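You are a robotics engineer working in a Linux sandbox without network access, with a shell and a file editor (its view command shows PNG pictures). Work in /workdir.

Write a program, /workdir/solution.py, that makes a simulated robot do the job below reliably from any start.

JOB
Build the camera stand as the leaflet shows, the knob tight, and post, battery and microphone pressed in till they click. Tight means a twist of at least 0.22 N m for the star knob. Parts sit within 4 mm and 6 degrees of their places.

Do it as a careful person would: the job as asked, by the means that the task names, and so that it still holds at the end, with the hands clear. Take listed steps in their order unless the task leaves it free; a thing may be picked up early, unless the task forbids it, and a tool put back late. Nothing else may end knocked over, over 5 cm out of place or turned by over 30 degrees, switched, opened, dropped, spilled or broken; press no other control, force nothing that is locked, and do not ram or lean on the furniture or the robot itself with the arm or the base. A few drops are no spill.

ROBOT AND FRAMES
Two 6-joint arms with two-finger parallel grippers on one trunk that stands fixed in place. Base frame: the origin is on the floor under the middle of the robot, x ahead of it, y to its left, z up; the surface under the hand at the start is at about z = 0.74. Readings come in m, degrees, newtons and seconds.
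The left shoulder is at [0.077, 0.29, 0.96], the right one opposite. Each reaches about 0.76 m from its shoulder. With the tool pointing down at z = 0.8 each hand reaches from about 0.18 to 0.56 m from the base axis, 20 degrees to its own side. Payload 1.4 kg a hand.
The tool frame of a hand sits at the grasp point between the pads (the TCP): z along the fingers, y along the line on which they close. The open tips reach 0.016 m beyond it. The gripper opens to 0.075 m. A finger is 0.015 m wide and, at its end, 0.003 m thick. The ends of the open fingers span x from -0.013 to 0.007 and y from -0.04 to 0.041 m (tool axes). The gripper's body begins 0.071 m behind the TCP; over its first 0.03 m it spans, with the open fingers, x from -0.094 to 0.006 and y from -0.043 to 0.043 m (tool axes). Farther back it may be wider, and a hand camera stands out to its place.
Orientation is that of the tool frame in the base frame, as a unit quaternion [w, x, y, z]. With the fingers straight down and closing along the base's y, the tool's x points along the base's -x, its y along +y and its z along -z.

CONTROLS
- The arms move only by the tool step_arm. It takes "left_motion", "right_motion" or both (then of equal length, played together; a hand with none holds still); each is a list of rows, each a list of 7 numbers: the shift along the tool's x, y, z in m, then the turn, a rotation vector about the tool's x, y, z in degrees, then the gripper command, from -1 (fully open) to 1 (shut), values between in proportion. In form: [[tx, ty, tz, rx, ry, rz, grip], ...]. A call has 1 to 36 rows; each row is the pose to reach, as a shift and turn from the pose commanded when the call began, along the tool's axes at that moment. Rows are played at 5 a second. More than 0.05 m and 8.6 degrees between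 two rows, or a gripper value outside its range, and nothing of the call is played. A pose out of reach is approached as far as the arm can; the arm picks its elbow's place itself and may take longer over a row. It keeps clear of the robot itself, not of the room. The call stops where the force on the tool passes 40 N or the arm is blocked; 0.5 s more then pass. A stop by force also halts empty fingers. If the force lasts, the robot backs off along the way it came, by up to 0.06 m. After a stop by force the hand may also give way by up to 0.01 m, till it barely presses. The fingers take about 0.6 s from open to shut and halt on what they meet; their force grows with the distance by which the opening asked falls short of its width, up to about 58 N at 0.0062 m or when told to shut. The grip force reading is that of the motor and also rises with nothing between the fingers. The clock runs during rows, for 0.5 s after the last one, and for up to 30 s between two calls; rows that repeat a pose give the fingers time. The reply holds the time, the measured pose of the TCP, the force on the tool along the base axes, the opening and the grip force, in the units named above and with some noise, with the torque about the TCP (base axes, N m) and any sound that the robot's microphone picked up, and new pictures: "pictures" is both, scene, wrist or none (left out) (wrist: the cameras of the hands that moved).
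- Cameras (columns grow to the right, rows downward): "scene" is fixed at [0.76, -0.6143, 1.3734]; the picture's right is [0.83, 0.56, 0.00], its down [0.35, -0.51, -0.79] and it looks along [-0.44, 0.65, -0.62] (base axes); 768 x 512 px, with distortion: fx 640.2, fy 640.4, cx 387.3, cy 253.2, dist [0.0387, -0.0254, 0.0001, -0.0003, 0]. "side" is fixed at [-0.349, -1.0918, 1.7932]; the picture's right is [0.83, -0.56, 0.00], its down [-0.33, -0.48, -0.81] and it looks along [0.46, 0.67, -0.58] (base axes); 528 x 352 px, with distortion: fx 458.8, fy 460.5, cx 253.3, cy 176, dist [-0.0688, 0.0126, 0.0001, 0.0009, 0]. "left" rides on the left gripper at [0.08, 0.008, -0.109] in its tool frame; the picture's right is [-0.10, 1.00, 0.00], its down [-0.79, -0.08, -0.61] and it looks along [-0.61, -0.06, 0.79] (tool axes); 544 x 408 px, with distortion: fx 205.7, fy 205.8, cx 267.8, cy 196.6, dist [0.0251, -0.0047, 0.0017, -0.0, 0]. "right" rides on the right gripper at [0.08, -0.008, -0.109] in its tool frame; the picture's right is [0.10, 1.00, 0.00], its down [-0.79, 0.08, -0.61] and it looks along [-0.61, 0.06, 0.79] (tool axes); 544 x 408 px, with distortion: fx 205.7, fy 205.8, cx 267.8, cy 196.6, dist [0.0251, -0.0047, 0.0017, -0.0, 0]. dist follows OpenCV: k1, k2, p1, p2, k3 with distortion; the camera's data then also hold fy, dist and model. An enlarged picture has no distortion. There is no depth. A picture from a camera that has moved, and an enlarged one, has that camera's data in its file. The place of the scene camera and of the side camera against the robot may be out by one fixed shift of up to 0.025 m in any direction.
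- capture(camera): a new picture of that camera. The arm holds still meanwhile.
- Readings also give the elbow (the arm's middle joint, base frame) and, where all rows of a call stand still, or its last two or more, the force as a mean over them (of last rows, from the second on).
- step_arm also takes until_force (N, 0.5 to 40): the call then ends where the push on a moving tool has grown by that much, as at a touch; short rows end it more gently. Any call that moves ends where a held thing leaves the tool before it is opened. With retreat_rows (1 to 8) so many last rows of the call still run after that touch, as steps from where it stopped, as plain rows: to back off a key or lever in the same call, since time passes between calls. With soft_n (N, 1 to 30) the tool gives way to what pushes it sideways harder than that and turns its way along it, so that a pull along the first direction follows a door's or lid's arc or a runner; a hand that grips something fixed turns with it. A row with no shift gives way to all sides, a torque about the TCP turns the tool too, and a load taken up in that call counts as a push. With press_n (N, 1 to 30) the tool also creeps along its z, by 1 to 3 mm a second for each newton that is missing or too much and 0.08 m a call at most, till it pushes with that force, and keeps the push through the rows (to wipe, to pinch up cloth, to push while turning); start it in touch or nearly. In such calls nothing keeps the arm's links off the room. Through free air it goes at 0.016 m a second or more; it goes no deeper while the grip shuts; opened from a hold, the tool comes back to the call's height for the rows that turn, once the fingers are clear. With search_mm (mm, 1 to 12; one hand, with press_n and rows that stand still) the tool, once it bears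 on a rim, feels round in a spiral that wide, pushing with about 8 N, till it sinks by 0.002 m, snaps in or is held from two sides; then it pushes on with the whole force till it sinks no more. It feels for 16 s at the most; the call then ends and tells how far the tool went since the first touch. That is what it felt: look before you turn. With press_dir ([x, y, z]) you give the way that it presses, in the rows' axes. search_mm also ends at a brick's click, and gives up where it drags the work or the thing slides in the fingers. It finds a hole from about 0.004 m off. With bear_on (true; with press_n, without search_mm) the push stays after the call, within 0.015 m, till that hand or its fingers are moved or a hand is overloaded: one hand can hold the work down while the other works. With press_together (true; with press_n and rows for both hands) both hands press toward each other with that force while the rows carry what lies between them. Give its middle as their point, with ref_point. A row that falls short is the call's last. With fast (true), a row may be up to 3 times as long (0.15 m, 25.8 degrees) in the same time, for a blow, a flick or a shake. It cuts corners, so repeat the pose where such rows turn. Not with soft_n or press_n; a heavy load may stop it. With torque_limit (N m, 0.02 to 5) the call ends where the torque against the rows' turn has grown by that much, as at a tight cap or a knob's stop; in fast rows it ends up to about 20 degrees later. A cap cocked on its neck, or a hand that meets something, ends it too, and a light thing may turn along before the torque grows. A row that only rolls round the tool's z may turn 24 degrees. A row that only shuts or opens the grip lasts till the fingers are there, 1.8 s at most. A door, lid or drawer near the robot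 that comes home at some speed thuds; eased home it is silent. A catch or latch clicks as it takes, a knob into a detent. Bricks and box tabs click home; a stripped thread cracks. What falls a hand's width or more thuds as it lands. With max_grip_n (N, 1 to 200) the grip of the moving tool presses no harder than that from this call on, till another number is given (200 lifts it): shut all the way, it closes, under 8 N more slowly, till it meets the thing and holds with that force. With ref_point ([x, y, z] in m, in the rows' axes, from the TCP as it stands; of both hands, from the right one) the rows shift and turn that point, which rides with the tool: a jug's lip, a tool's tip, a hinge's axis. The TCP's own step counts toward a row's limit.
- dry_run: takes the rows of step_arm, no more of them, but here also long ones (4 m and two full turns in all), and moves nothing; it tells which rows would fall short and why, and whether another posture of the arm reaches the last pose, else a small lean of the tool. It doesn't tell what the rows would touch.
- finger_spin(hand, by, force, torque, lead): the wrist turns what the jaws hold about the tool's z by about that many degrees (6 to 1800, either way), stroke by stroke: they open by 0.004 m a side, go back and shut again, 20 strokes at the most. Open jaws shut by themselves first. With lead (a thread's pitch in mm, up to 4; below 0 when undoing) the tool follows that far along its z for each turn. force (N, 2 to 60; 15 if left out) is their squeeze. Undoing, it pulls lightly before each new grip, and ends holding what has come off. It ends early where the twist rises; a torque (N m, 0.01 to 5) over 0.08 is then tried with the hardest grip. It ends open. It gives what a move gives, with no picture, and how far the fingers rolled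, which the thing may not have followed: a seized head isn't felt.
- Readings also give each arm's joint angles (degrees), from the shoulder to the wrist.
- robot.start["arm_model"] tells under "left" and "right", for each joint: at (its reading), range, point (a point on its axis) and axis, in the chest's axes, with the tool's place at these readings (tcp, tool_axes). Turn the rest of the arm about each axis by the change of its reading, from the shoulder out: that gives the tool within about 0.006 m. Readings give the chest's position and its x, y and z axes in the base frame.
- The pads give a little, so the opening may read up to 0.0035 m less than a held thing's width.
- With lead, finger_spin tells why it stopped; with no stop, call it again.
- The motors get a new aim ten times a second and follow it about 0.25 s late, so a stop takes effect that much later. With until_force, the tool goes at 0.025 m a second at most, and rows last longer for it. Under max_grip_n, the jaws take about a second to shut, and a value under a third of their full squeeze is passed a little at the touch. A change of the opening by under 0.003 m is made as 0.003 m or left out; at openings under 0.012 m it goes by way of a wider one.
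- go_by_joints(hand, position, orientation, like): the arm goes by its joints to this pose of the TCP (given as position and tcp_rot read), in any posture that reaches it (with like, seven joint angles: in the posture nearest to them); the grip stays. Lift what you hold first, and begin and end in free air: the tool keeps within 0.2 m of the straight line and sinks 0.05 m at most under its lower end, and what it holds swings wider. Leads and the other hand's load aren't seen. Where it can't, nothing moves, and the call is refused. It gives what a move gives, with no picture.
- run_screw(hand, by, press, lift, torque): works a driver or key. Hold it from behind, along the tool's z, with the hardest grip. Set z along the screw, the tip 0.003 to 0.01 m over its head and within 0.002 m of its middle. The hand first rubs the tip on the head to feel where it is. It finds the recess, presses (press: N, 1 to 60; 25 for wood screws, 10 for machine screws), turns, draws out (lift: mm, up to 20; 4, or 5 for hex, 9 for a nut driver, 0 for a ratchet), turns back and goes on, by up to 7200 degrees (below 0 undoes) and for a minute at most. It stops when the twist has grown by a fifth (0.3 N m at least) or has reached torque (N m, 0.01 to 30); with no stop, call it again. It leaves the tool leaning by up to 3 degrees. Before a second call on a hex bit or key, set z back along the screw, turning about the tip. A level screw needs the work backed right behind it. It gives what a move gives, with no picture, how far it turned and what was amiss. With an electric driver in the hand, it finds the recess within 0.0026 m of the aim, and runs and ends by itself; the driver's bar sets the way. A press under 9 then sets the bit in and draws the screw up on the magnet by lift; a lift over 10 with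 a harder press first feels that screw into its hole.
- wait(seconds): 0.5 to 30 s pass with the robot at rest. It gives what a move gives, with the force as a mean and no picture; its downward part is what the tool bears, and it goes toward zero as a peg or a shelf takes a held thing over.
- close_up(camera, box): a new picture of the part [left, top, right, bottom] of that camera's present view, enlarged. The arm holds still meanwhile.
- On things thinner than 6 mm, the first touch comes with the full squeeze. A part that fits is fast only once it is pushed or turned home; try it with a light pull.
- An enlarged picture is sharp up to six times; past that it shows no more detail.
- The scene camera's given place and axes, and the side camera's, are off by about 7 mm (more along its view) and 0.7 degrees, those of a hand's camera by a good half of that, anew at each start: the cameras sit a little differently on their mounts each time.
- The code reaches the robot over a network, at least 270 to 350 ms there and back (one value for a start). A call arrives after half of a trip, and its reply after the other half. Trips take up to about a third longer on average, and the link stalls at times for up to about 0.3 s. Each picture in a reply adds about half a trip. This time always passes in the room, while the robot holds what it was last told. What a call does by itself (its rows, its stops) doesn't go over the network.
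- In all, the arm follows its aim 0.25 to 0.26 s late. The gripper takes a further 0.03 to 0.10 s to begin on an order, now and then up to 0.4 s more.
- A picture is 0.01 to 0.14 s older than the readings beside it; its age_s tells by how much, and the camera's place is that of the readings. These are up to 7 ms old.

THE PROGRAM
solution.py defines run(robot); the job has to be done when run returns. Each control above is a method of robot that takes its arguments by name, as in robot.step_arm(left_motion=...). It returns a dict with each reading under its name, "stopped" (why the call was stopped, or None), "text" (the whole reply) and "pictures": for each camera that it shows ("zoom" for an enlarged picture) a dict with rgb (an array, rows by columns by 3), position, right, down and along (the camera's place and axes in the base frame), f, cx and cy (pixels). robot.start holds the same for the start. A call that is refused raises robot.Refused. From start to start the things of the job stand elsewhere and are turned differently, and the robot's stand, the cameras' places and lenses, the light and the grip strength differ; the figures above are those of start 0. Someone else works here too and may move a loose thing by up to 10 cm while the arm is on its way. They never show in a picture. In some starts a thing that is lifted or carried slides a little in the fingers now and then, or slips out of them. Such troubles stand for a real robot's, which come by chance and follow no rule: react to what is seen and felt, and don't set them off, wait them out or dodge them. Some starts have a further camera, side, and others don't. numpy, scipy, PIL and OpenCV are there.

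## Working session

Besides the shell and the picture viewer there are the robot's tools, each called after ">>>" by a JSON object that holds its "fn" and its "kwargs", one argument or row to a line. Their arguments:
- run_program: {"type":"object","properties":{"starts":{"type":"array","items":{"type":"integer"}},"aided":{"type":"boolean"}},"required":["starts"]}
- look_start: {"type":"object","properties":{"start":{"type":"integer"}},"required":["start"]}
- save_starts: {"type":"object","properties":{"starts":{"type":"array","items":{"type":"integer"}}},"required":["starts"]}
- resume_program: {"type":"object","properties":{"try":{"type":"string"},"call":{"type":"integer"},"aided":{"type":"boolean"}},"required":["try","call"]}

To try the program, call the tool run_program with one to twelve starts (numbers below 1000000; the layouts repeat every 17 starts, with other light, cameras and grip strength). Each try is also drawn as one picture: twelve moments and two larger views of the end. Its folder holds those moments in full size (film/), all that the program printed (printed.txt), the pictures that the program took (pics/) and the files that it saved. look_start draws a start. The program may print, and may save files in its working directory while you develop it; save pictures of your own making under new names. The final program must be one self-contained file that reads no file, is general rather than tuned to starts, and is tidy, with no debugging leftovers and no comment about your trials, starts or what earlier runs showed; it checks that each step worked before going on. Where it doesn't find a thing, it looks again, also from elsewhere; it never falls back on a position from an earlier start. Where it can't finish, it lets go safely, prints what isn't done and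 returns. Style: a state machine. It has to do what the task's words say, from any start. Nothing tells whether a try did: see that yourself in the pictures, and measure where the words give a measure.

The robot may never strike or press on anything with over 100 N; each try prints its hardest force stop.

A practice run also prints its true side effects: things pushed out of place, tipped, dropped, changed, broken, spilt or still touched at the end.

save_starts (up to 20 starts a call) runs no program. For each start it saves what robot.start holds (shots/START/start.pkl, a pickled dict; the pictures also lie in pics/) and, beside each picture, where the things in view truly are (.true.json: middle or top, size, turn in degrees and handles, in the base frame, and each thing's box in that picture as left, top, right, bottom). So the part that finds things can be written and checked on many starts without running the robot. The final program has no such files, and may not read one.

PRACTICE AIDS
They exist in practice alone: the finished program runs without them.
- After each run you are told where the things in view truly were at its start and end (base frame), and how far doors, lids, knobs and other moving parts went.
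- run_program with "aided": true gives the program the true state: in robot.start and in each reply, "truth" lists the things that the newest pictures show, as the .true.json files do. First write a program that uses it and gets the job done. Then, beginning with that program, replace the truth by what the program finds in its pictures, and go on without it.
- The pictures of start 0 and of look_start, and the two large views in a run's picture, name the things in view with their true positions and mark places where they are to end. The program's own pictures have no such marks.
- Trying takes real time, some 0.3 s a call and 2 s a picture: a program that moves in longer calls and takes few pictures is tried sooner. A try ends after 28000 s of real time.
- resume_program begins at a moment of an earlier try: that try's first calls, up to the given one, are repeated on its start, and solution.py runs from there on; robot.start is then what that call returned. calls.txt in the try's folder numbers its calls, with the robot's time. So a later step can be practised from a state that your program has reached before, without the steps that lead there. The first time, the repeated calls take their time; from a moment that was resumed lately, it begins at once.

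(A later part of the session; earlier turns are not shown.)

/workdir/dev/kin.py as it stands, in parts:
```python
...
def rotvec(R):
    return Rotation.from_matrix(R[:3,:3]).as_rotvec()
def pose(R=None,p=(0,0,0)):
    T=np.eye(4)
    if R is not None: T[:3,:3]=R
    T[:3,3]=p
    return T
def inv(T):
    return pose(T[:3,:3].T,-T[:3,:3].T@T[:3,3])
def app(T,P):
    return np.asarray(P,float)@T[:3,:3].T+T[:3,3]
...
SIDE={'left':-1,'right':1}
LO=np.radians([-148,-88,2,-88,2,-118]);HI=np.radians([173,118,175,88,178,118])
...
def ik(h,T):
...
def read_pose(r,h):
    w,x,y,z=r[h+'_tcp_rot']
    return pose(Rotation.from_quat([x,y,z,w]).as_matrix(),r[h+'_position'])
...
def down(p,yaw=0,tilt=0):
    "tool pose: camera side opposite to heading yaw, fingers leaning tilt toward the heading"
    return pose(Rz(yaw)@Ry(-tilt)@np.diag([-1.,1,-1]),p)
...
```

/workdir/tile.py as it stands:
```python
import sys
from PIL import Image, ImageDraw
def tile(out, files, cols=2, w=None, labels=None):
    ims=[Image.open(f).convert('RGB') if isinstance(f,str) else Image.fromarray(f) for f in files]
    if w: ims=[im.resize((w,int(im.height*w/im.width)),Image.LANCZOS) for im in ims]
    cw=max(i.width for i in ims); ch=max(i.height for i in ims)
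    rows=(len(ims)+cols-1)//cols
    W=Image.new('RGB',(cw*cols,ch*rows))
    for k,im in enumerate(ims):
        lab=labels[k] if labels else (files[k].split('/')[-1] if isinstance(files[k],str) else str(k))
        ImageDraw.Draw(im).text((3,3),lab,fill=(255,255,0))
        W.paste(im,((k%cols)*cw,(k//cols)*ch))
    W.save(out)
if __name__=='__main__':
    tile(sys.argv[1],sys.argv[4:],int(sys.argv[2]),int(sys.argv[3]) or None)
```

```bash
cd /workdir/dev; df -h /workdir /tmp | cat; cat > harness.py <<'EOF'
import pickle,time,os,sys
from kin import *
np.set_printoptions(precision=2,suppress=True,linewidth=200)
class Cam:
    def __init__(s,p):
        s.T=pose(np.array([p['right'],p['down'],p['along']]).T,p['position'])
        u,_,v=np.linalg.svd(s.T[:3,:3]);s.T[:3,:3]=u@v
        s.K=np.array([[p['f'],0,p['cx']],[0,p.get('fy',p['f']),p['cy']],[0,0,1]])
        s.dist=np.array(p.get('dist',np.zeros(5)),float);s.h,s.w=p['rgb'].shape[:2]
    def proj(s,P):
        Q=app(inv(s.T),np.atleast_2d(P))
        return cv2.projectPoints(Q,np.zeros(3),np.zeros(3),s.K,s.dist)[0][:,0]
    def box(s,P,r,minzoom=None):
        c=s.proj(P)[0];d=app(inv(s.T),P)[2];k=s.K[0,0]*r/d
        hh=max(k,s.h/12);hw=hh*s.w/s.h
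        hh=min(hh,s.h/2);hw=min(hw,s.w/2)
        c=np.clip(c,[hw,hh],[s.w-hw,s.h-hh])
        return [int(round(v)) for v in (c[0]-hw,c[1]-hh,c[0]+hw,c[1]+hh)]
class Dev:
    def __init__(s,robot):
        s.robot=robot;s.C={h:read_pose(robot.start,h) for h in SIDE};s.g={h:-1 for h in SIDE};s.r=robot.start;s.log=[]
        s.f=open('log.txt','w');s.t0=time.time();s.keep('start',robot.start)
    def p(s,*a): print(*a,file=s.f,flush=True)
    def keep(s,tag,r):
        s.log.append((tag,{h:c.copy() for h,c in s.C.items()},r));return r
    def save(s):
        s.p('real',time.time()-s.t0,s.t0);pickle.dump(s.log,open('log.pkl','wb'))
    def rows(s,h,T,g,n=None,step=0.045,astep=8):
        D=inv(s.C[h])@T;v=rotvec(D);n=n or int(max(1,np.ceil(np.linalg.norm(D[:3,3])/step),np.ceil(np.degrees(np.linalg.norm(v))/astep)))
        return [[*map(float,D[:3,3]*k/n),*map(float,np.degrees(v)*k/n),float(g)] for k in range(1,n+1)]
    def go(s,h,T,tag='',g=None,hold=0,pictures='none',n=None,**kw):
        if g is not None: s.g[h]=g
        rows=s.rows(h,T,s.g[h],n);rows+=[rows[-1]]*hold
        s.r=r=s.robot.step_arm(**{h+'_motion':rows},pictures=pictures,**kw);s.C[h]=T.copy()
        s.show(h,tag);return s.keep(tag,r)
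    def show(s,h,tag):
        r=s.r;T=read_pose(r,h)
        s.p(tag,h,r['time_s'],'p',T[:3,3]*1e3,'err',(T[:3,3]-s.C[h][:3,3])*1e3,np.degrees(rotvec(T@inv(s.C[h]))),'F',r[h+'_ft_force'],r[h+'_ft_torque'],'w',r[h+'_grip_width'],r[h+'_grasp_force'],r['stopped'],
          [l for l in r['text'].split('\n') if not l.startswith(('left_','right_','chest','time_s')) and 'joints allow' not in l])
    def zoom(s,cam,box,tag):
        return s.keep(tag,s.robot.close_up(camera=cam,box=box))
EOF
cat > /workdir/solution.py <<'EOF'
import sys
sys.path.insert(0,'/workdir/dev')
from harness import *
def run(robot):
    d=Dev(robot);tr={t['name']:t for t in robot.start['truth']}
    park={'left':down([0.22,0.42,1.02],0.3,0.3),'right':down([0.22,-0.42,1.02],-0.3,0.3)}
    sc=Cam(robot.start['pictures']['scene'])
    d.go('left',park['left']);d.go('right',down([0.25,-0.05,1.05],0.9,0.3))
    d.keep('scene',robot.capture(camera='scene'))
    for n,t in tr.items():
        if 'size' in t: d.zoom('scene',sc.box(np.array(t['centre']),0.45*max(t['size'])+0.012),'sz '+n)
    d.go('right',park['right'])
    pc=np.array(tr['stand plate']['centre']);rng=np.random.default_rng(int(pc[0]*1000+pc[1]*5000)%1000)
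    for h in SIDE:
        s=SIDE[h];k=0
        while k<14:
            p=pc+[rng.uniform(-0.2,0.05),-s*rng.uniform(-0.08,0.2),rng.uniform(0.08,0.26)]
            if h=='left' and p[1]>0.03 and p[0]>0.38 and p[2]<0.99: continue
            yaw=rng.uniform(-1.7,1.7);T=down(p,yaw,rng.uniform(-0.2,0.7))
            q=ik(h,T)
            if q is None or (q<LO+0.1).any() or (q>HI-0.1).any() or q[2]<0.5 or p[2]<0.87: continue
            cp=app(T,[0.08,0,-0.109]);al=T[:3,:3]@[-0.61,0,0.79];v=pc-cp;v/=np.linalg.norm(v)
            c=T[:3,:3].T@v
            if v@al<0.8 or c[0]<-0.55: continue
            if np.linalg.norm(rotvec(inv(d.C[h])@T))>1.8: continue
            r=d.go(h,T,f'cal {h}',pictures='wrist');k+=1
            d.zoom(h,Cam(r['pictures'][h]).box(pc,0.13),f'calz {h}')
        d.go(h,park[h])
    for h in SIDE:
        s=SIDE[h]
        T=down([0.36,-s*0.08,0.99],s*0.3,0.0)
        for g in (-1,0,1):
            r=d.go(h,T,f'fing {h} {g}',g=g,hold=4,pictures='wrist')
            d.zoom(h,[180,130,360,265],f'fingz {h} {g}')
            if g!=0: d.zoom('scene',sc.box(T[:3,3]+[0,0,0.06],0.11),f'fings {h} {g}')
        d.go(h,park[h],g=-1)
    d.save()
EOF
```

```text
Filesystem      Size  Used Avail Use% Mounted on
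/dev/vda        252G  1.5G   80G   2% /
/dev/vda        252G  1.5G   80G   2% /
```

>>> {"fn": "run_program", "kwargs": {
  "starts": [8,1,10,5],
  "aided": true
}}

```text
start 8: the program ran to its end; ended at 114 s after 90 calls; force stops 0; side effects: none; picture: runs/004_start8/film.png
truly, at the start (base frame, m): stand plate middle [0.484, -0.058, 0.76], turned -96.0 degrees; ring lamp middle [0.649, -0.117, 0.75], turned -97.0 degrees; square spacer middle [0.653, 0.065, 0.754], turned 127.0 degrees; camera arm middle [0.345, 0.01, 0.75], turned -85.0 degrees; video camera middle [0.415, -0.328, 0.78], turned 7.0 degrees; square post middle [0.612, 0.152, 0.838], turned -77.0 degrees; star knob middle [0.334, 0.239, 0.753], turned -6.0 degrees; camera battery middle [0.345, -0.15, 0.75], turned -16.0 degrees; microphone middle [0.51, 0.178, 0.75], turned 59.0 degrees; post block middle [0.58, 0.145, 0.757], turned -77.0 degrees; swap box lid flap middle [0.49, -0.398, 0.741], turned to 0.0 degrees (shut 90.0, open 0.0)
truly, at the end (base frame, m): stand plate middle [0.484, -0.058, 0.76], turned -96.0 degrees; ring lamp middle [0.649, -0.117, 0.75], turned -97.0 degrees; square spacer middle [0.653, 0.065, 0.754], turned 127.0 degrees; camera arm middle [0.345, 0.01, 0.75], turned -85.0 degrees; video camera middle [0.415, -0.328, 0.78], turned 7.0 degrees; square post middle [0.612, 0.152, 0.838], turned -77.0 degrees; star knob middle [0.334, 0.239, 0.753], turned -6.0 degrees; camera battery middle [0.345, -0.15, 0.75], turned -16.0 degrees; microphone middle [0.51, 0.178, 0.75], turned 59.0 degrees; swap box left lid wing middle [0.374, -0.501, 0.741], turned to 0.0 degrees (shut 90.0, open 0.0); swap box left back ear middle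 [0.364, -0.616, 0.741], turned to 0.0 degrees (shut 90.0, open 0.0); swap box lid flap middle [0.49, -0.398, 0.741], turned to 0.0 degrees (shut 90.0, open 0.0); swap box lid middle [0.49, -0.504, 0.741], turned to 0.0 degrees (shut 90.0, open 0.0); swap box back wall middle [0.49, -0.615, 0.741], turned to -0.0 degrees (shut 90.0, open 0.0); swap box left side middle [0.364, -0.732, 0.741], turned to 0.0 degrees (shut 90.0, open 0.0)
truly, parts that move: swap box lid flap turns from 90 (shut) to 0 (open) degrees: 0 at the start, 0 to 0 on the way, 0 at the end; swap box left lid wing turns from 90 (shut) to 0 (open) degrees: 0 at the start, 0 to 0 on the way, 0 at the end; swap box left back ear turns from 90 (shut) to 0 (open) degrees: 0 at the start, 0 to 0 on the way, 0 at the end; swap box lid turns from 90 (shut) to 0 (open) degrees: 0 at the start, 0 to 0 on the way, 0 at the end; swap box back wall turns from 90 (shut) to 0 (open) degrees: -0 at the start, -0 to -0 on the way, -0 at the end; swap box left side turns from 90 (shut) to 0 (open) degrees: 0 at the start, 0 to 0 on the way, 0 at the end; swap box right lid wing turns from 90 (shut) to 0 (open) degrees: 0 at the start, 0 to 0 on the way, 0 at the end

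start 1: the program ran to its end; ended at 127 s after 90 calls; force stops 0; side effects: none; picture: runs/004_start1/film.png
truly, at the start (base frame, m): stand plate middle [0.439, 0.068, 0.76], turned -89.0 degrees; ring lamp middle [0.581, 0.158, 0.75], turned 93.0 degrees; square spacer middle [0.287, 0.274, 0.754], turned 108.0 degrees; camera arm middle [0.291, 0.051, 0.75], turned 82.0 degrees; video camera middle [0.587, -0.118, 0.78], turned -48.0 degrees; square post middle [0.581, 0.353, 0.838], turned -86.0 degrees; star knob middle [0.392, 0.23, 0.753], turned -75.0 degrees; camera battery middle [0.374, -0.082, 0.75], turned 89.0 degrees; microphone middle [0.388, 0.329, 0.75], turned 81.0 degrees; swap box left lid wing middle [0.324, -0.351, 0.741], turned to 0.0 degrees (shut 90.0, open 0.0); swap box left back ear middle [0.314, -0.466, 0.741], turned to 0.0 degrees (shut 90.0, open 0.0); swap box lid middle [0.44, -0.354, 0.741], turned to 0.0 degrees (shut 90.0, open 0.0); swap box back wall middle [0.44, -0.465, 0.741], turned to -0.0 degrees (shut 90.0, open 0.0); post block middle [0.548, 0.351, 0.757], turned -86.0 degrees; swap box lid flap middle [0.44, -0.248, 0.741], turned to 0.0 degrees (shut 90.0, open 0.0); swap box left side middle [0.314, -0.582, 0.741], turned to 0.0 degrees (shut 90.0, open 0.0)
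truly, at the end (base frame, m): stand plate middle [0.439, 0.068, 0.76], turned -89.0 degrees; ring lamp middle [0.581, 0.158, 0.75], turned 93.0 degrees; square spacer middle [0.287, 0.274, 0.754], turned 108.0 degrees; camera arm middle [0.291, 0.051, 0.75], turned 82.0 degrees; video camera middle [0.587, -0.118, 0.78], turned -48.0 degrees; square post middle [0.581, 0.353, 0.838], turned -86.0 degrees; star knob middle [0.392, 0.23, 0.753], turned -75.0 degrees; camera battery middle [0.374, -0.082, 0.75], turned 89.0 degrees; microphone middle [0.388, 0.329, 0.75], turned 81.0 degrees; swap box left back ear middle [0.314, -0.466, 0.741], turned to 0.0 degrees (shut 90.0, open 0.0); swap box left lid wing middle [0.324, -0.351, 0.741], turned to 0.0 degrees (shut 90.0, open 0.0); swap box left side middle [0.314, -0.582, 0.741], turned to 0.0 degrees (shut 90.0, open 0.0); swap box back wall middle [0.44, -0.465, 0.741], turned to -0.0 degrees (shut 90.0, open 0.0); swap box lid middle [0.44, -0.354, 0.741], turned to 0.0 degrees (shut 90.0, open 0.0); swap box lid flap middle [0.44, -0.248, 0.741], turned to 0.0 degrees (shut 90.0, open 0.0); swap box middle [0.44, -0.582, 0.741], turned 0.0 degrees
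truly, parts that move: swap box left lid wing turns from 90 (shut) to 0 (open) degrees: 0 at the start, 0 to 0 on the way, 0 at the end; swap box left back ear turns from 90 (shut) to 0 (open) degrees: 0 at the start, 0 to 0 on the way, 0 at the end; swap box lid turns from 90 (shut) to 0 (open) degrees: 0 at the start, 0 to 0 on the way, 0 at the end; swap box back wall turns from 90 (shut) to 0 (open) degrees: -0 at the start, -0 to -0 on the way, -0 at the end; swap box lid flap turns from 90 (shut) to 0 (open) degrees: 0 at the start, 0 to 0 on the way, 0 at the end; swap box left side turns from 90 (shut) to 0 (open) degrees: 0 at the start, 0 to 0 on the way, 0 at the end; swap box right lid wing turns from 90 (shut) to 0 (open) degrees: 0 at the start, 0 to 0 on the way, 0 at the end

start 10: the program ran to its end; ended at 128 s after 91 calls; force stops 1, the hardest at 40 N; side effects: none; picture: runs/004_start10/film.png
truly, at the start (base frame, m): stand plate middle [0.384, -0.107, 0.76], turned -84.0 degrees; ring lamp middle [0.534, -0.083, 0.75], turned -88.0 degrees; square spacer middle [0.414, 0.186, 0.754], turned 139.0 degrees; camera arm middle [0.247, -0.094, 0.75], turned -98.0 degrees; video camera middle [0.469, -0.307, 0.78], turned 96.0 degrees; square post middle [0.475, 0.094, 0.838], turned -79.0 degrees; star knob middle [0.235, 0.254, 0.753], turned 136.0 degrees; camera battery middle [0.33, -0.313, 0.75], turned 138.0 degrees; microphone middle [0.253, 0.058, 0.75], turned 122.0 degrees; post block middle [0.443, 0.088, 0.757], turned -79.0 degrees; swap box lid flap middle [0.39, -0.398, 0.741], turned to 0.0 degrees (shut 90.0, open 0.0); stand leaflet middle [0.716, -0.076, 0.873], turned -95.0 degrees
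truly, at the end (base frame, m): stand plate middle [0.384, -0.107, 0.76], turned -84.0 degrees; ring lamp middle [0.534, -0.083, 0.75], turned -88.0 degrees; square spacer middle [0.414, 0.186, 0.754], turned 139.0 degrees; camera arm middle [0.247, -0.094, 0.75], turned -98.0 degrees; video camera middle [0.469, -0.307, 0.78], turned 96.0 degrees; square post middle [0.475, 0.094, 0.838], turned -79.0 degrees; star knob middle [0.235, 0.254, 0.753], turned 136.0 degrees; camera battery middle [0.33, -0.313, 0.75], turned 138.0 degrees; microphone middle [0.253, 0.058, 0.75], turned 122.0 degrees; swap box left lid wing middle [0.274, -0.501, 0.741], turned to 0.0 degrees (shut 90.0, open 0.0); swap box lid flap middle [0.39, -0.398, 0.741], turned to 0.0 degrees (shut 90.0, open 0.0); swap box lid middle [0.39, -0.504, 0.741], turned to 0.0 degrees (shut 90.0, open 0.0); swap box left back ear middle [0.264, -0.616, 0.741], turned to 0.0 degrees (shut 90.0, open 0.0); swap box back wall middle [0.39, -0.615, 0.741], turned to -0.0 degrees (shut 90.0, open 0.0); swap box right lid wing middle [0.506, -0.501, 0.741], turned to 0.0 degrees (shut 90.0, open 0.0); swap box left side middle [0.264, -0.732, 0.741], turned to 0.0 degrees (shut 90.0, open 0.0)
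truly, parts that move: swap box lid flap turns from 90 (shut) to 0 (open) degrees: 0 at the start, 0 to 0 on the way, 0 at the end; swap box left lid wing turns from 90 (shut) to 0 (open) degrees: 0 at the start, 0 to 0 on the way, 0 at the end; swap box lid turns from 90 (shut) to 0 (open) degrees: 0 at the start, 0 to 0 on the way, 0 at the end; swap box right lid wing turns from 90 (shut) to 0 (open) degrees: 0 at the start, 0 to 0 on the way, 0 at the end; swap box left back ear turns from 90 (shut) to 0 (open) degrees: 0 at the start, 0 to 0 on the way, 0 at the end; swap box back wall turns from 90 (shut) to 0 (open) degrees: -0 at the start, -0 to -0 on the way, -0 at the end; swap box left side turns from 90 (shut) to 0 (open) degrees: 0 at the start, 0 to 0 on the way, 0 at the end

start 5: the program ran to its end; ended at 124 s after 90 calls; force stops 0; side effects: none; picture: runs/004_start5/film.png
truly, at the start (base frame, m): stand plate middle [0.482, 0.038, 0.76], turned -95.0 degrees; ring lamp middle [0.636, 0.009, 0.75], turned -95.0 degrees; square spacer middle [0.678, 0.173, 0.754], turned 165.0 degrees; camera arm middle [0.334, 0.051, 0.75], turned 110.0 degrees; video camera middle [0.558, -0.199, 0.78], turned 152.0 degrees; square post middle [0.592, 0.191, 0.838], turned -88.0 degrees; star knob middle [0.426, 0.184, 0.753], turned 169.0 degrees; camera battery middle [0.437, -0.156, 0.75], turned 126.0 degrees; microphone middle [0.548, 0.235, 0.75], turned 72.0 degrees; post block middle [0.56, 0.19, 0.757], turned -88.0 degrees; swap box lid flap middle [0.49, -0.298, 0.741], turned to 0.0 degrees (shut 90.0, open 0.0); swap box left lid wing middle [0.374, -0.401, 0.741], turned to 0.0 degrees (shut 90.0, open 0.0);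 swap box lid middle [0.49, -0.404, 0.741], turned to 0.0 degrees (shut 90.0, open 0.0)
truly, at the end (base frame, m): stand plate middle [0.482, 0.038, 0.76], turned -95.0 degrees; ring lamp middle [0.636, 0.009, 0.75], turned -95.0 degrees; square spacer middle [0.678, 0.173, 0.754], turned 165.0 degrees; camera arm middle [0.334, 0.051, 0.75], turned 110.0 degrees; video camera middle [0.558, -0.199, 0.78], turned 152.0 degrees; square post middle [0.592, 0.191, 0.838], turned -88.0 degrees; star knob middle [0.426, 0.184, 0.753], turned 169.0 degrees; camera battery middle [0.437, -0.156, 0.75], turned 126.0 degrees; microphone middle [0.548, 0.235, 0.75], turned 72.0 degrees; swap box left lid wing middle [0.374, -0.401, 0.741], turned to 0.0 degrees (shut 90.0, open 0.0); swap box left back ear middle [0.364, -0.516, 0.741], turned to 0.0 degrees (shut 90.0, open 0.0); swap box left side middle [0.364, -0.632, 0.741], turned to 0.0 degrees (shut 90.0, open 0.0); swap box lid middle [0.49, -0.404, 0.741], turned to 0.0 degrees (shut 90.0, open 0.0); swap box back wall middle [0.49, -0.515, 0.741], turned to -0.0 degrees (shut 90.0, open 0.0); swap box lid flap middle [0.49, -0.298, 0.741], turned to 0.0 degrees (shut 90.0, open 0.0); swap box middle [0.49, -0.632, 0.741], turned 0.0 degrees
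truly, parts that move: swap box lid flap turns from 90 (shut) to 0 (open) degrees: 0 at the start, 0 to 0 on the way, 0 at the end; swap box left lid wing turns from 90 (shut) to 0 (open) degrees: 0 at the start, 0 to 0 on the way, 0 at the end; swap box lid turns from 90 (shut) to 0 (open) degrees: 0 at the start, 0 to 0 on the way, 0 at the end; swap box left back ear turns from 90 (shut) to 0 (open) degrees: 0 at the start, 0 to 0 on the way, 0 at the end; swap box left side turns from 90 (shut) to 0 (open) degrees: 0 at the start, 0 to 0 on the way, 0 at the end; swap box back wall turns from 90 (shut) to 0 (open) degrees: -0 at the start, -0 to -0 on the way, -0 at the end; swap box right lid wing turns from 90 (shut) to 0 (open) degrees: 0 at the start, 0 to 0 on the way, 0 at the end
```

```bash
cd /workdir; ls runs; tail -qn1 runs/*/log.txt
```

```text
002_start8
003_start8
004_start1
004_start10
004_start5
004_start8
real 177.1342408657074 1798364046.7272837
real 186.70396637916565 1798364046.870936
real 181.59420919418335 1798364045.3977923
real 171.8366448879242 1798364045.8544626
```

```bash
cd /workdir; grep -v 'None \[\]' runs/004_start10/log.txt | cut -c1-500; cat > dev/show.py <<'EOF'
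import sys,pickle,re
sys.path.insert(0,'/workdir');sys.path.insert(0,'/workdir/dev')
from tile import tile
import numpy as np
run,pat,cols,w=sys.argv[1],sys.argv[2],int(sys.argv[3]),int(sys.argv[4])
L=pickle.load(open(f'/workdir/runs/{run}/log.pkl','rb'))
ims=[];labs=[]
for i,(tag,C,r) in enumerate(L):
    if re.search(pat,f'{i} {tag}'):
        for k,p in r.get('pictures',{}).items():
            ims.append((255*(p['rgb']/255.)**0.7).astype(np.uint8));labs.append(f'{i} {tag} {k}')
tile('/workdir/view/v.png',ims[:24],cols,w or None,labs)
EOF
python3 dev/show.py 004_start8 'fing.? right' 3 544
```

```text
 left 2.4 p [ 231.7  372.  1021.9] err [ 11.7 -48.    1.9] [-4.06  0.42 -7.91] F [-0.3, -0.4, -0.9] [0.01, -0.03, -0.02] w 0.0749 0.1 stopped in row 7 (left hand): the arm was blocked (forearm on something outside); the commanded pose is now the measured one ['the left forearm leant on something, up to 23 N', 'stops so far: 1', 'stopped in row 7 (left hand): the arm was blocked (forearm on something outside); the commanded pose is now the measured one']
 right 4.7 p [ 249.7  -51.1 1047.3] err [-0.3 -1.1 -2.7] [-0.46  0.51 -0.28] F [2.2, 3.0, 2.8] [0.0, 0.08, -0.04] w 0.0749 0.1 None ['stops so far: 1']
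 right 13.5 p [ 214.9 -419.5 1019.8] err [-5.1  0.5 -0.2] [0.07 0.43 0.2 ] F [-1.4, 1.1, -2.0] [0.0, 0.02, -0.04] w 0.0749 0.1 None ['stops so far: 1']
cal left left 16.9 p [ 283.5 -143.1  921.5] err [-55.49 -64.75  34.52] [-3.68  0.3  -6.96] F [-2.5, 4.5, -1.2] [0.02, 0.03, 0.06] w 0.0749 0.1 None ['stops so far: 1']
cal left left 19.7 p [ 245.5 -146.3 1024.2] err [-54.81 -49.39  35.29] [-3.66  0.51 -7.83] F [-1.1, 4.2, -3.5] [-0.04, 0.02, -0.03] w 0.0749 0.0 None ['stops so far: 1']
cal left left 22.0 p [ 148.2 -223.1  925.6] err [-65.   -44.85  45.78] [-3.74  1.07 -8.26] F [0.9, 0.4, -0.8] [0.03, -0.02, -0.03] w 0.0749 0.1 None ['left hand out of reach, approached as far as the arm can: row 4 (row 4: the arm would meet the other arm; short by 0.004 m and 0.0 degrees)', 'stops so far: 1']
cal left left 24.9 p [167.2 -23.3 913. ] err [-38.71 -46.94  29.73] [-3.39  0.2  -8.55] F [0.1, -2.7, 0.8] [-0.01, -0.05, -0.05] w 0.0749 0.1 None ['stops so far: 1']
cal left left 28.0 p [ 367.1 -118.4  929.2] err [-50.14 -72.24  34.16] [-3.49  0.26 -7.71] F [-4.6, 5.8, -2.6] [-0.01, -0.04, 0.06] w 0.0749 0.0 None ['stops so far: 1']
cal left left 31.0 p [274.8 -31.  964.3] err [-33.54 -56.4   27.26] [-3.72  0.21 -7.55] F [2.3, -2.5, 1.1] [0.04, -0.04, 0.05] w 0.0749 0.0 None ['stops so far: 1']
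cal left left 32.9 p [210.   16.8 995.5] err [-29.67 -51.19  24.38] [-4.11  0.48 -8.1 ] F [2.3, -2.1, 0.8] [-0.03, 0.0, -0.04] w 0.0749 0.1 None ['stops so far: 1']
cal left left 35.2 p [ 246.  -120.4  920.9] err [-50.9  -54.13  32.94] [-3.35  0.58 -7.48] F [-1.9, 5.5, -0.6] [0.02, -0.04, 0.01] w 0.0749 0.2 None ['stops so far: 1']
cal left left 37.7 p [ 381.9  -15.  1043.7] err [-34.85 -69.02  24.16] [-3.54  0.26 -7.76] F [-3.4, 3.0, -2.5] [-0.02, -0.04, 0.06] w 0.0749 0.0 None ['stops so far: 1']
cal left left 40.9 p [306.3 -85.4 947.2] err [-45.36 -62.85  35.04] [-3.76  0.47 -8.04] F [1.2, -1.2, 1.6] [0.02, 0.04, -0.06] w 0.0749 0.1 None ['stops so far: 1']
cal left left 44.3 p [ 274.8 -121.1  934.3] err [-49.47 -59.75  34.43] [-3.55  0.46 -7.56] F [-2.2, 5.5, -2.5] [-0.03, -0.02, 0.04] w 0.0749 0.1 None ['stops so far: 1']
cal left left 46.6 p [242.1   7.  998.5] err [-30.66 -55.88  27.68] [-4.    0.44 -8.44] F [1.3, -2.6, 0.4] [-0.06, -0.05, -0.02] w 0.0749 0.0 None ['stops so far: 1']
cal left left 50.1 p [ 322.8 -154.8  940.6] err [-55.12 -66.5   36.37] [-3.5   0.85 -8.15] F [-2.1, 6.3, -2.2] [-0.03, 0.0, -0.03] w 0.0749 0.0 None ['stops so far: 1']
cal left left 52.3 p [257.9 -94.6 934.9] err [-45.83 -56.95  30.13] [-3.29  0.45 -8.14] F [3.0, -5.1, 1.1] [0.04, 0.0, -0.07] w 0.0749 0.1 None ['stops so far: 1']
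 left 56.0 p [ 235.6  372.7 1021.9] err [ 15.6 -47.3   1.9] [-4.04  1.03 -9.41] F [-1.0, -4.4, -2.4] [-0.01, 0.03, 0.04] w 0.0749 0.0 None ['the left forearm leant on something, up to 7 N', 'stops so far: 1']
cal right right 59.2 p [ 189.7 -116.5  922.1] err [-0.12 -5.77 -1.49] [-0.47  0.32 -0.46] F [0.0, -2.9, -0.4] [0.02, 0.02, -0.03] w 0.0749 0.0 None ['the left forearm leant on something, up to 9 N', 'stops so far: 1']
cal right right 62.2 p [ 312.7 -201.   957.9] err [ 0.76 -2.17 -2.24] [-0.42  0.09  0.1 ] F [-1.6, -0.3, -1.4] [-0.04, 0.0, 0.0] w 0.0749 0.0 None ['the left forearm leant on something, up to 9 N', 'stops so far: 1']
cal right right 64.3 p [ 353.4 -248.8  955. ] err [-2.32 -0.29 -1.3 ] [0.35 0.04 0.08] F [-3.3, -1.0, -1.3] [0.02, -0.05, -0.05] w 0.0749 0.1 None ['the left forearm leant on something, up to 9 N', 'stops so far: 1']
cal right right 67.6 p [ 285.1 -227.9  878.8] err [-0.04 -0.99 -1.16] [-0.03  0.25 -0.31] F [1.2, -0.5, -0.1] [-0.04, 0.01, -0.05] w 0.0749 0.0 None ['the left forearm leant on something, up to 8 N', 'stops so far: 1']
cal right right 70.2 p [ 336.7 -161.1  998. ] err [ 1.38 -0.79 -0.62] [ 0.26 -0.28 -0.02] F [-2.4, -1.6, -1.5] [0.04, 0.0, 0.05] w 0.0749 0.0 None ['the left forearm leant on something, up to 8 N', 'stops so far: 1']
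cal right right 73.0 p [ 242.4 -125.8  899.4] err [1.59 0.68 1.12] [ 0.13  0.45 -0.02] F [1.3, 1.0, 0.6] [-0.03, 0.04, 0.06] w 0.0749 0.0 None ['the left forearm leant on something, up to 9 N', 'stops so far: 1']
cal right right 75.7 p [ 258.4 -181.2  930.7] err [-1.63  1.56 -1.85] [-0.01  0.2  -0.4 ] F [-0.7, 1.0, -1.5] [0.0, -0.04, -0.07] w 0.0749 0.0 None ['the left forearm leant on something, up to 9 N', 'stops so far: 1']
cal right right 78.0 p [ 421.3 -238.8  967.8] err [-2.65  4.16  0.46] [ 0.28 -0.02 -0.02] F [-3.2, 0.2, -0.6] [0.06, -0.02, 0.0] w 0.0749 0.0 None ['the left forearm leant on something, up to 9 N', 'stops so far: 1']
cal right right 80.5 p [ 294.4 -133.   888.4] err [2.04 1.2  2.88] [ 0.52 -0.07  0.15] F [-1.1, -0.5, -1.0] [0.04, -0.03, -0.01] w 0.0749 0.1 None ['the left forearm leant on something, up to 9 N', 'stops so far: 1']
cal right right 84.3 p [ 250.  -216.2 1008. ] err [ 1.73  0.71 -1.46] [0.16 0.11 0.57] F [-0.8, 0.2, -1.7] [0.01, -0.01, 0.07] w 0.0749 0.1 None ['the left forearm leant on something, up to 9 N', 'stops so far: 1']
cal right right 87.2 p [ 414.6 -105.7  886.7] err [-0.13 -1.17 -2.24] [ 0.1  -0.07 -0.25] F [-4.7, -2.0, -2.1] [0.05, -0.04, -0.03] w 0.0749 0.2 None ['the left forearm leant on something, up to 9 N', 'stops so far: 1']
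cal right right 91.3 p [324.  -76.2 942.5] err [-1.35 -0.14 -1.56] [-0.16  0.33 -0.07] F [-3.1, -2.8, -2.7] [-0.04, -0.07, 0.03] w 0.0749 0.1 None ['the left forearm leant on something, up to 9 N', 'stops so far: 1']
cal right right 95.4 p [ 254.6 -188.5 1006.3] err [2.58 0.35 0.09] [-0.17 -0.06 -0.1 ] F [1.8, 1.9, 1.4] [0.0, 0.01, -0.05] w 0.0749 0.1 None ['the left forearm leant on something, up to 9 N', 'stops so far: 1']
cal right right 98.4 p [ 339.7 -186.4  917.5] err [-1.8   1.54  2.78] [ 0.53 -0.02  0.5 ] F [0.5, 1.1, 1.6] [-0.03, 0.05, 0.04] w 0.0749 0.0 None ['the left forearm leant on something, up to 8 N', 'stops so far: 1']
 right 101.3 p [ 219.5 -419.  1018.6] err [-0.5  1.  -1.4] [ 0.01  0.32 -0.26] F [-1.2, 2.5, -2.2] [-0.03, -0.03, -0.08] w 0.0749 0.0 None ['the left forearm leant on something, up to 9 N', 'stops so far: 1']
fing left -1 left 103.9 p [ 322.7   55.  1016.5] err [-37.3 -25.   26.5] [-3.59 -1.54 -4.37] F [-5.2, 2.7, -3.5] [-0.01, -0.1, 0.03] w 0.0749 0.1 None ['left hand out of reach, approached as far as the arm can: row 9 (row 9: joint 4 at its end (1 is at the shoulder); short by 0.037 m and 4.0 degrees)', 'the left forearm leant on something, up to 8 N', 'stops so far: 1']
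fing left 0 left 107.2 p [ 322.3   53.3 1017.3] err [-37.7 -26.7  27.3] [-4.07 -1.59 -4.51] F [-1.8, 1.2, -1.1] [-0.03, -0.04, -0.03] w 0.038 0.0 None ['stops so far: 1']
fing left 1 left 110.1 p [ 322.    53.1 1016.9] err [-38.  -26.9  26.9] [-3.8  -1.4  -4.49] F [-0.4, 0.6, 0.2] [0.0, -0.04, -0.03] w 0.0 43.6 None ['stops so far: 1']
 left 114.2 p [ 220.5  372.3 1017.3] err [  0.5 -47.7  -2.7] [-3.35  0.07 -8.4 ] F [-0.4, -0.8, 0.7] [-0.01, -0.05, -0.04] w 0.0749 0.0 stopped in row 9 (left hand): the force on the tool passed its limit at 40 N (the readings are from after the stop); the commanded pose is now the measured one ['the left forearm leant on something, up to 19 N', 'stops so far: 2, the hardest at 40 N', 'stopped in row 9 (left hand): the force on the tool passed its limit at 40 N (the readings are from after the s
fing right -1 right 117.6 p [361.4 -84.5 988.3] err [ 1.4 -4.5 -1.7] [-0.23 -0.03 -0.28] F [-2.8, -1.8, -1.9] [-0.01, -0.02, 0.01] w 0.0749 0.0 None ['stops so far: 2, the hardest at 40 N']
fing right 0 right 121.0 p [361.5 -84.3 988.3] err [ 1.5 -4.3 -1.7] [ 0.11  0.02 -0.39] F [-1.6, -0.9, -0.5] [0.0, -0.02, -0.04] w 0.038 0.0 None ['stops so far: 2, the hardest at 40 N']
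fing right 1 right 123.8 p [361.3 -84.  988.3] err [ 1.3 -4.  -1.7] [ 0.    0.   -0.39] F [-1.2, 0.1, -0.1] [-0.03, 0.0, 0.0] w 0.0 43.9 None ['stops so far: 2, the hardest at 40 N']
 right 127.6 p [ 217.9 -415.7 1019.8] err [-2.1  4.3 -0.2] [ 0.04  0.43 -0.38] F [0.6, 0.5, -1.3] [-0.03, -0.03, -0.08] w 0.0749 0.0 None ['stops so far: 2, the hardest at 40 N']
real 186.70396637916565 1798364046.870936
```

View /workdir/view/v.png

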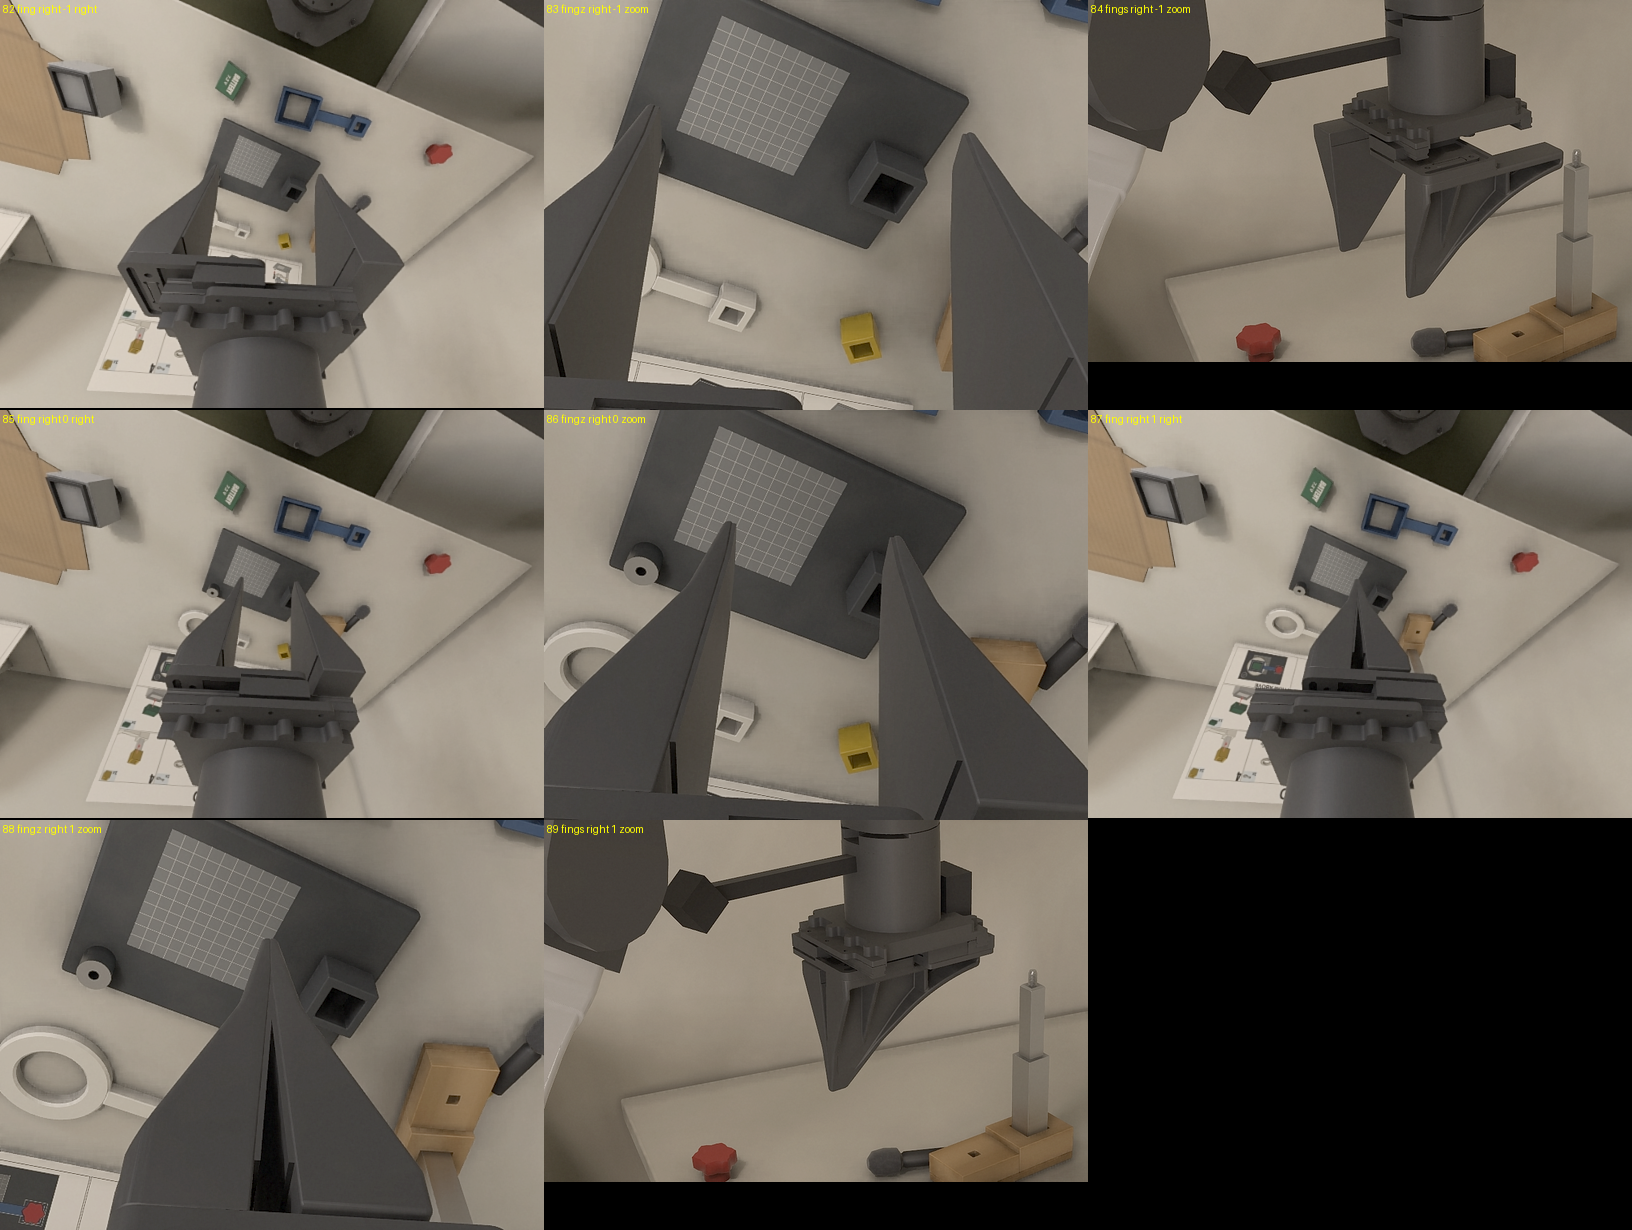

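```bash
cd /workdir; ls runs/004_start10/film; python3 tile.py view/v.png 2 0 runs/004_start10/film/00*.png runs/004_start10/film/07*.png shots/10/pics/000_side.png shots/10/pics/000_left.png; grep -c leant runs/004_*/log.txt; python3 - <<'EOF'
import json,glob
for s in range(17):
    T={}
    for f in glob.glob(f'/workdir/shots/{s}/pics/*.true.json'):
        for t in json.load(open(f))['things']: T[t['name']]=t
    print(s,[(n,t['centre'],t.get('size'),t.get('yaw')) for n,t in T.items() if n in('swap box lid flap','stand leaflet') or not(n.startswith('swap') or n in ['stand plate','square post','post block','ring lamp','square spacer','camera arm','star knob','video camera','camera battery','microphone'])])
EOF
```

```text
00_0s.png
01_10s.png
02_22s.png
03_33s.png
04_47s.png
05_59s.png
06_70s.png
07_81s.png
08_95s.png
09_107s.png
10_121s.png
11_128s.png
runs/004_start1/log.txt:0
runs/004_start10/log.txt:19
runs/004_start5/log.txt:0
runs/004_start8/log.txt:9
0 [('swap box lid flap', [0.44, -0.398, 0.741], None, None)]
1 [('swap box lid flap', [0.44, -0.248, 0.741], None, None)]
2 [('swap box lid flap', [0.49, -0.348, 0.741], None, None)]
3 []
4 [('swap box lid flap', [0.44, -0.348, 0.741], None, None)]
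5 [('swap box lid flap', [0.49, -0.298, 0.741], None, None)]
6 [('swap box lid flap', [0.39, -0.348, 0.741], None, None)]
7 [('swap box lid flap', [0.49, -0.398, 0.741], None, None)]
8 [('swap box lid flap', [0.49, -0.398, 0.741], None, None)]
9 [('swap box lid flap', [0.49, -0.298, 0.741], None, None)]
10 [('swap box lid flap', [0.39, -0.398, 0.741], None, None), ('stand leaflet', [0.716, -0.076, 0.873], [0.42, 0.193, 0.265], -95.0)]
11 [('swap box lid flap', [0.49, -0.398, 0.741], None, None)]
12 [('swap box lid flap', [0.49, -0.398, 0.741], None, None)]
13 [('swap box lid flap', [0.44, -0.348, 0.741], None, None)]
14 [('swap box lid flap', [0.39, -0.398, 0.741], None, None), ('stand leaflet', [0.749, -0.109, 0.873], [0.42, 0.193, 0.265], -85.0)]
15 [('swap box lid flap', [0.49, -0.348, 0.741], None, None)]
16 [('swap box lid flap', [0.39, -0.348, 0.741], None, None)]
```

View /workdir/view/v.png

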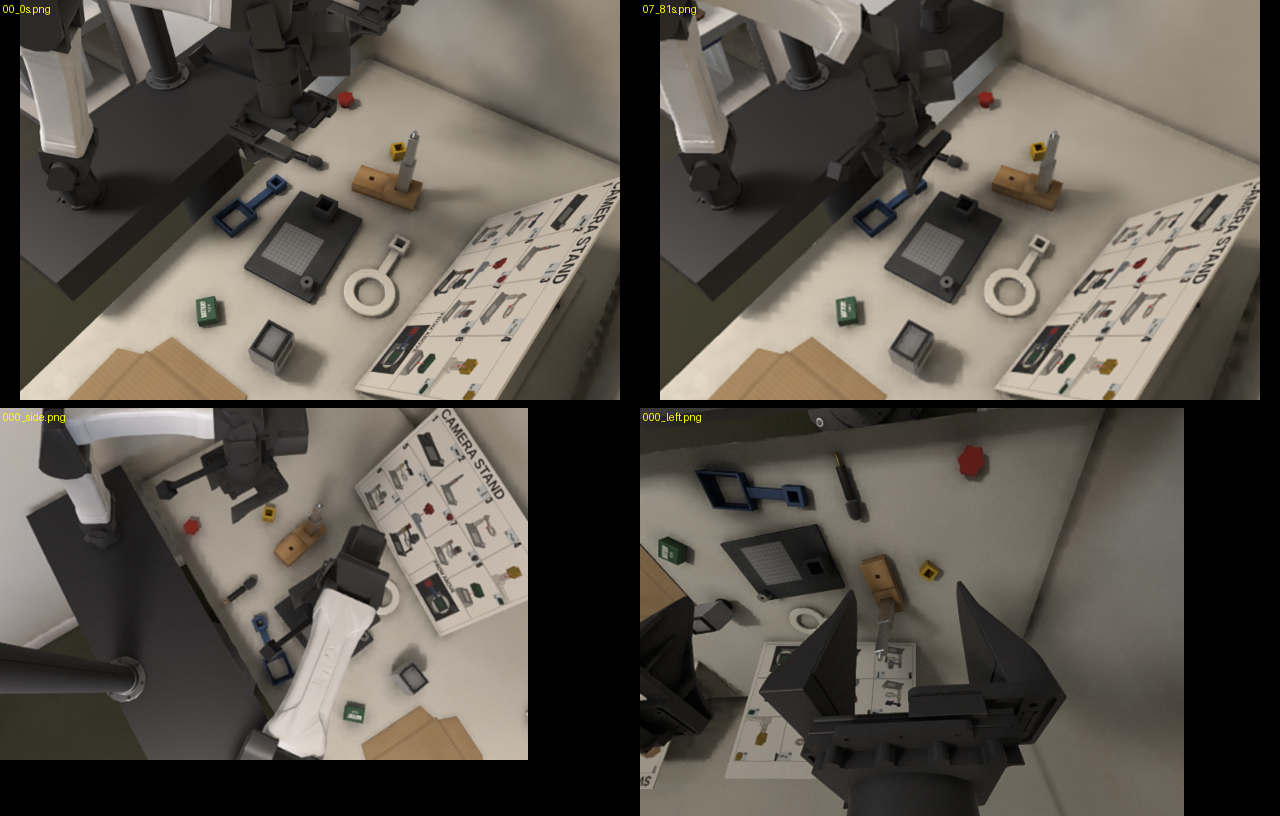

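```bash
cd /workdir
python3 - <<'EOF'
import pickle,sys,numpy as np
from tile import tile
ims=[];labs=[]
for s,names in ((1,['star knob','microphone','video camera']),(10,['star knob','microphone','video camera']),(5,['star knob','square spacer','square post'])):
    L=pickle.load(open(f'runs/004_start{s}/log.pkl','rb'))
    for tag,C,r in L:
        if tag[3:] in names:
            im=(255*(r['pictures']['zoom']['rgb']/255.)**0.7).astype(np.uint8)
            if tag[3:] in('star knob','square spacer'): im=im[128:384,192:576]
            ims.append(im);labs.append(f'{s} {tag}')
tile('view/v.png',ims,3,600,labs)
EOF
```

```text
(no output)
```

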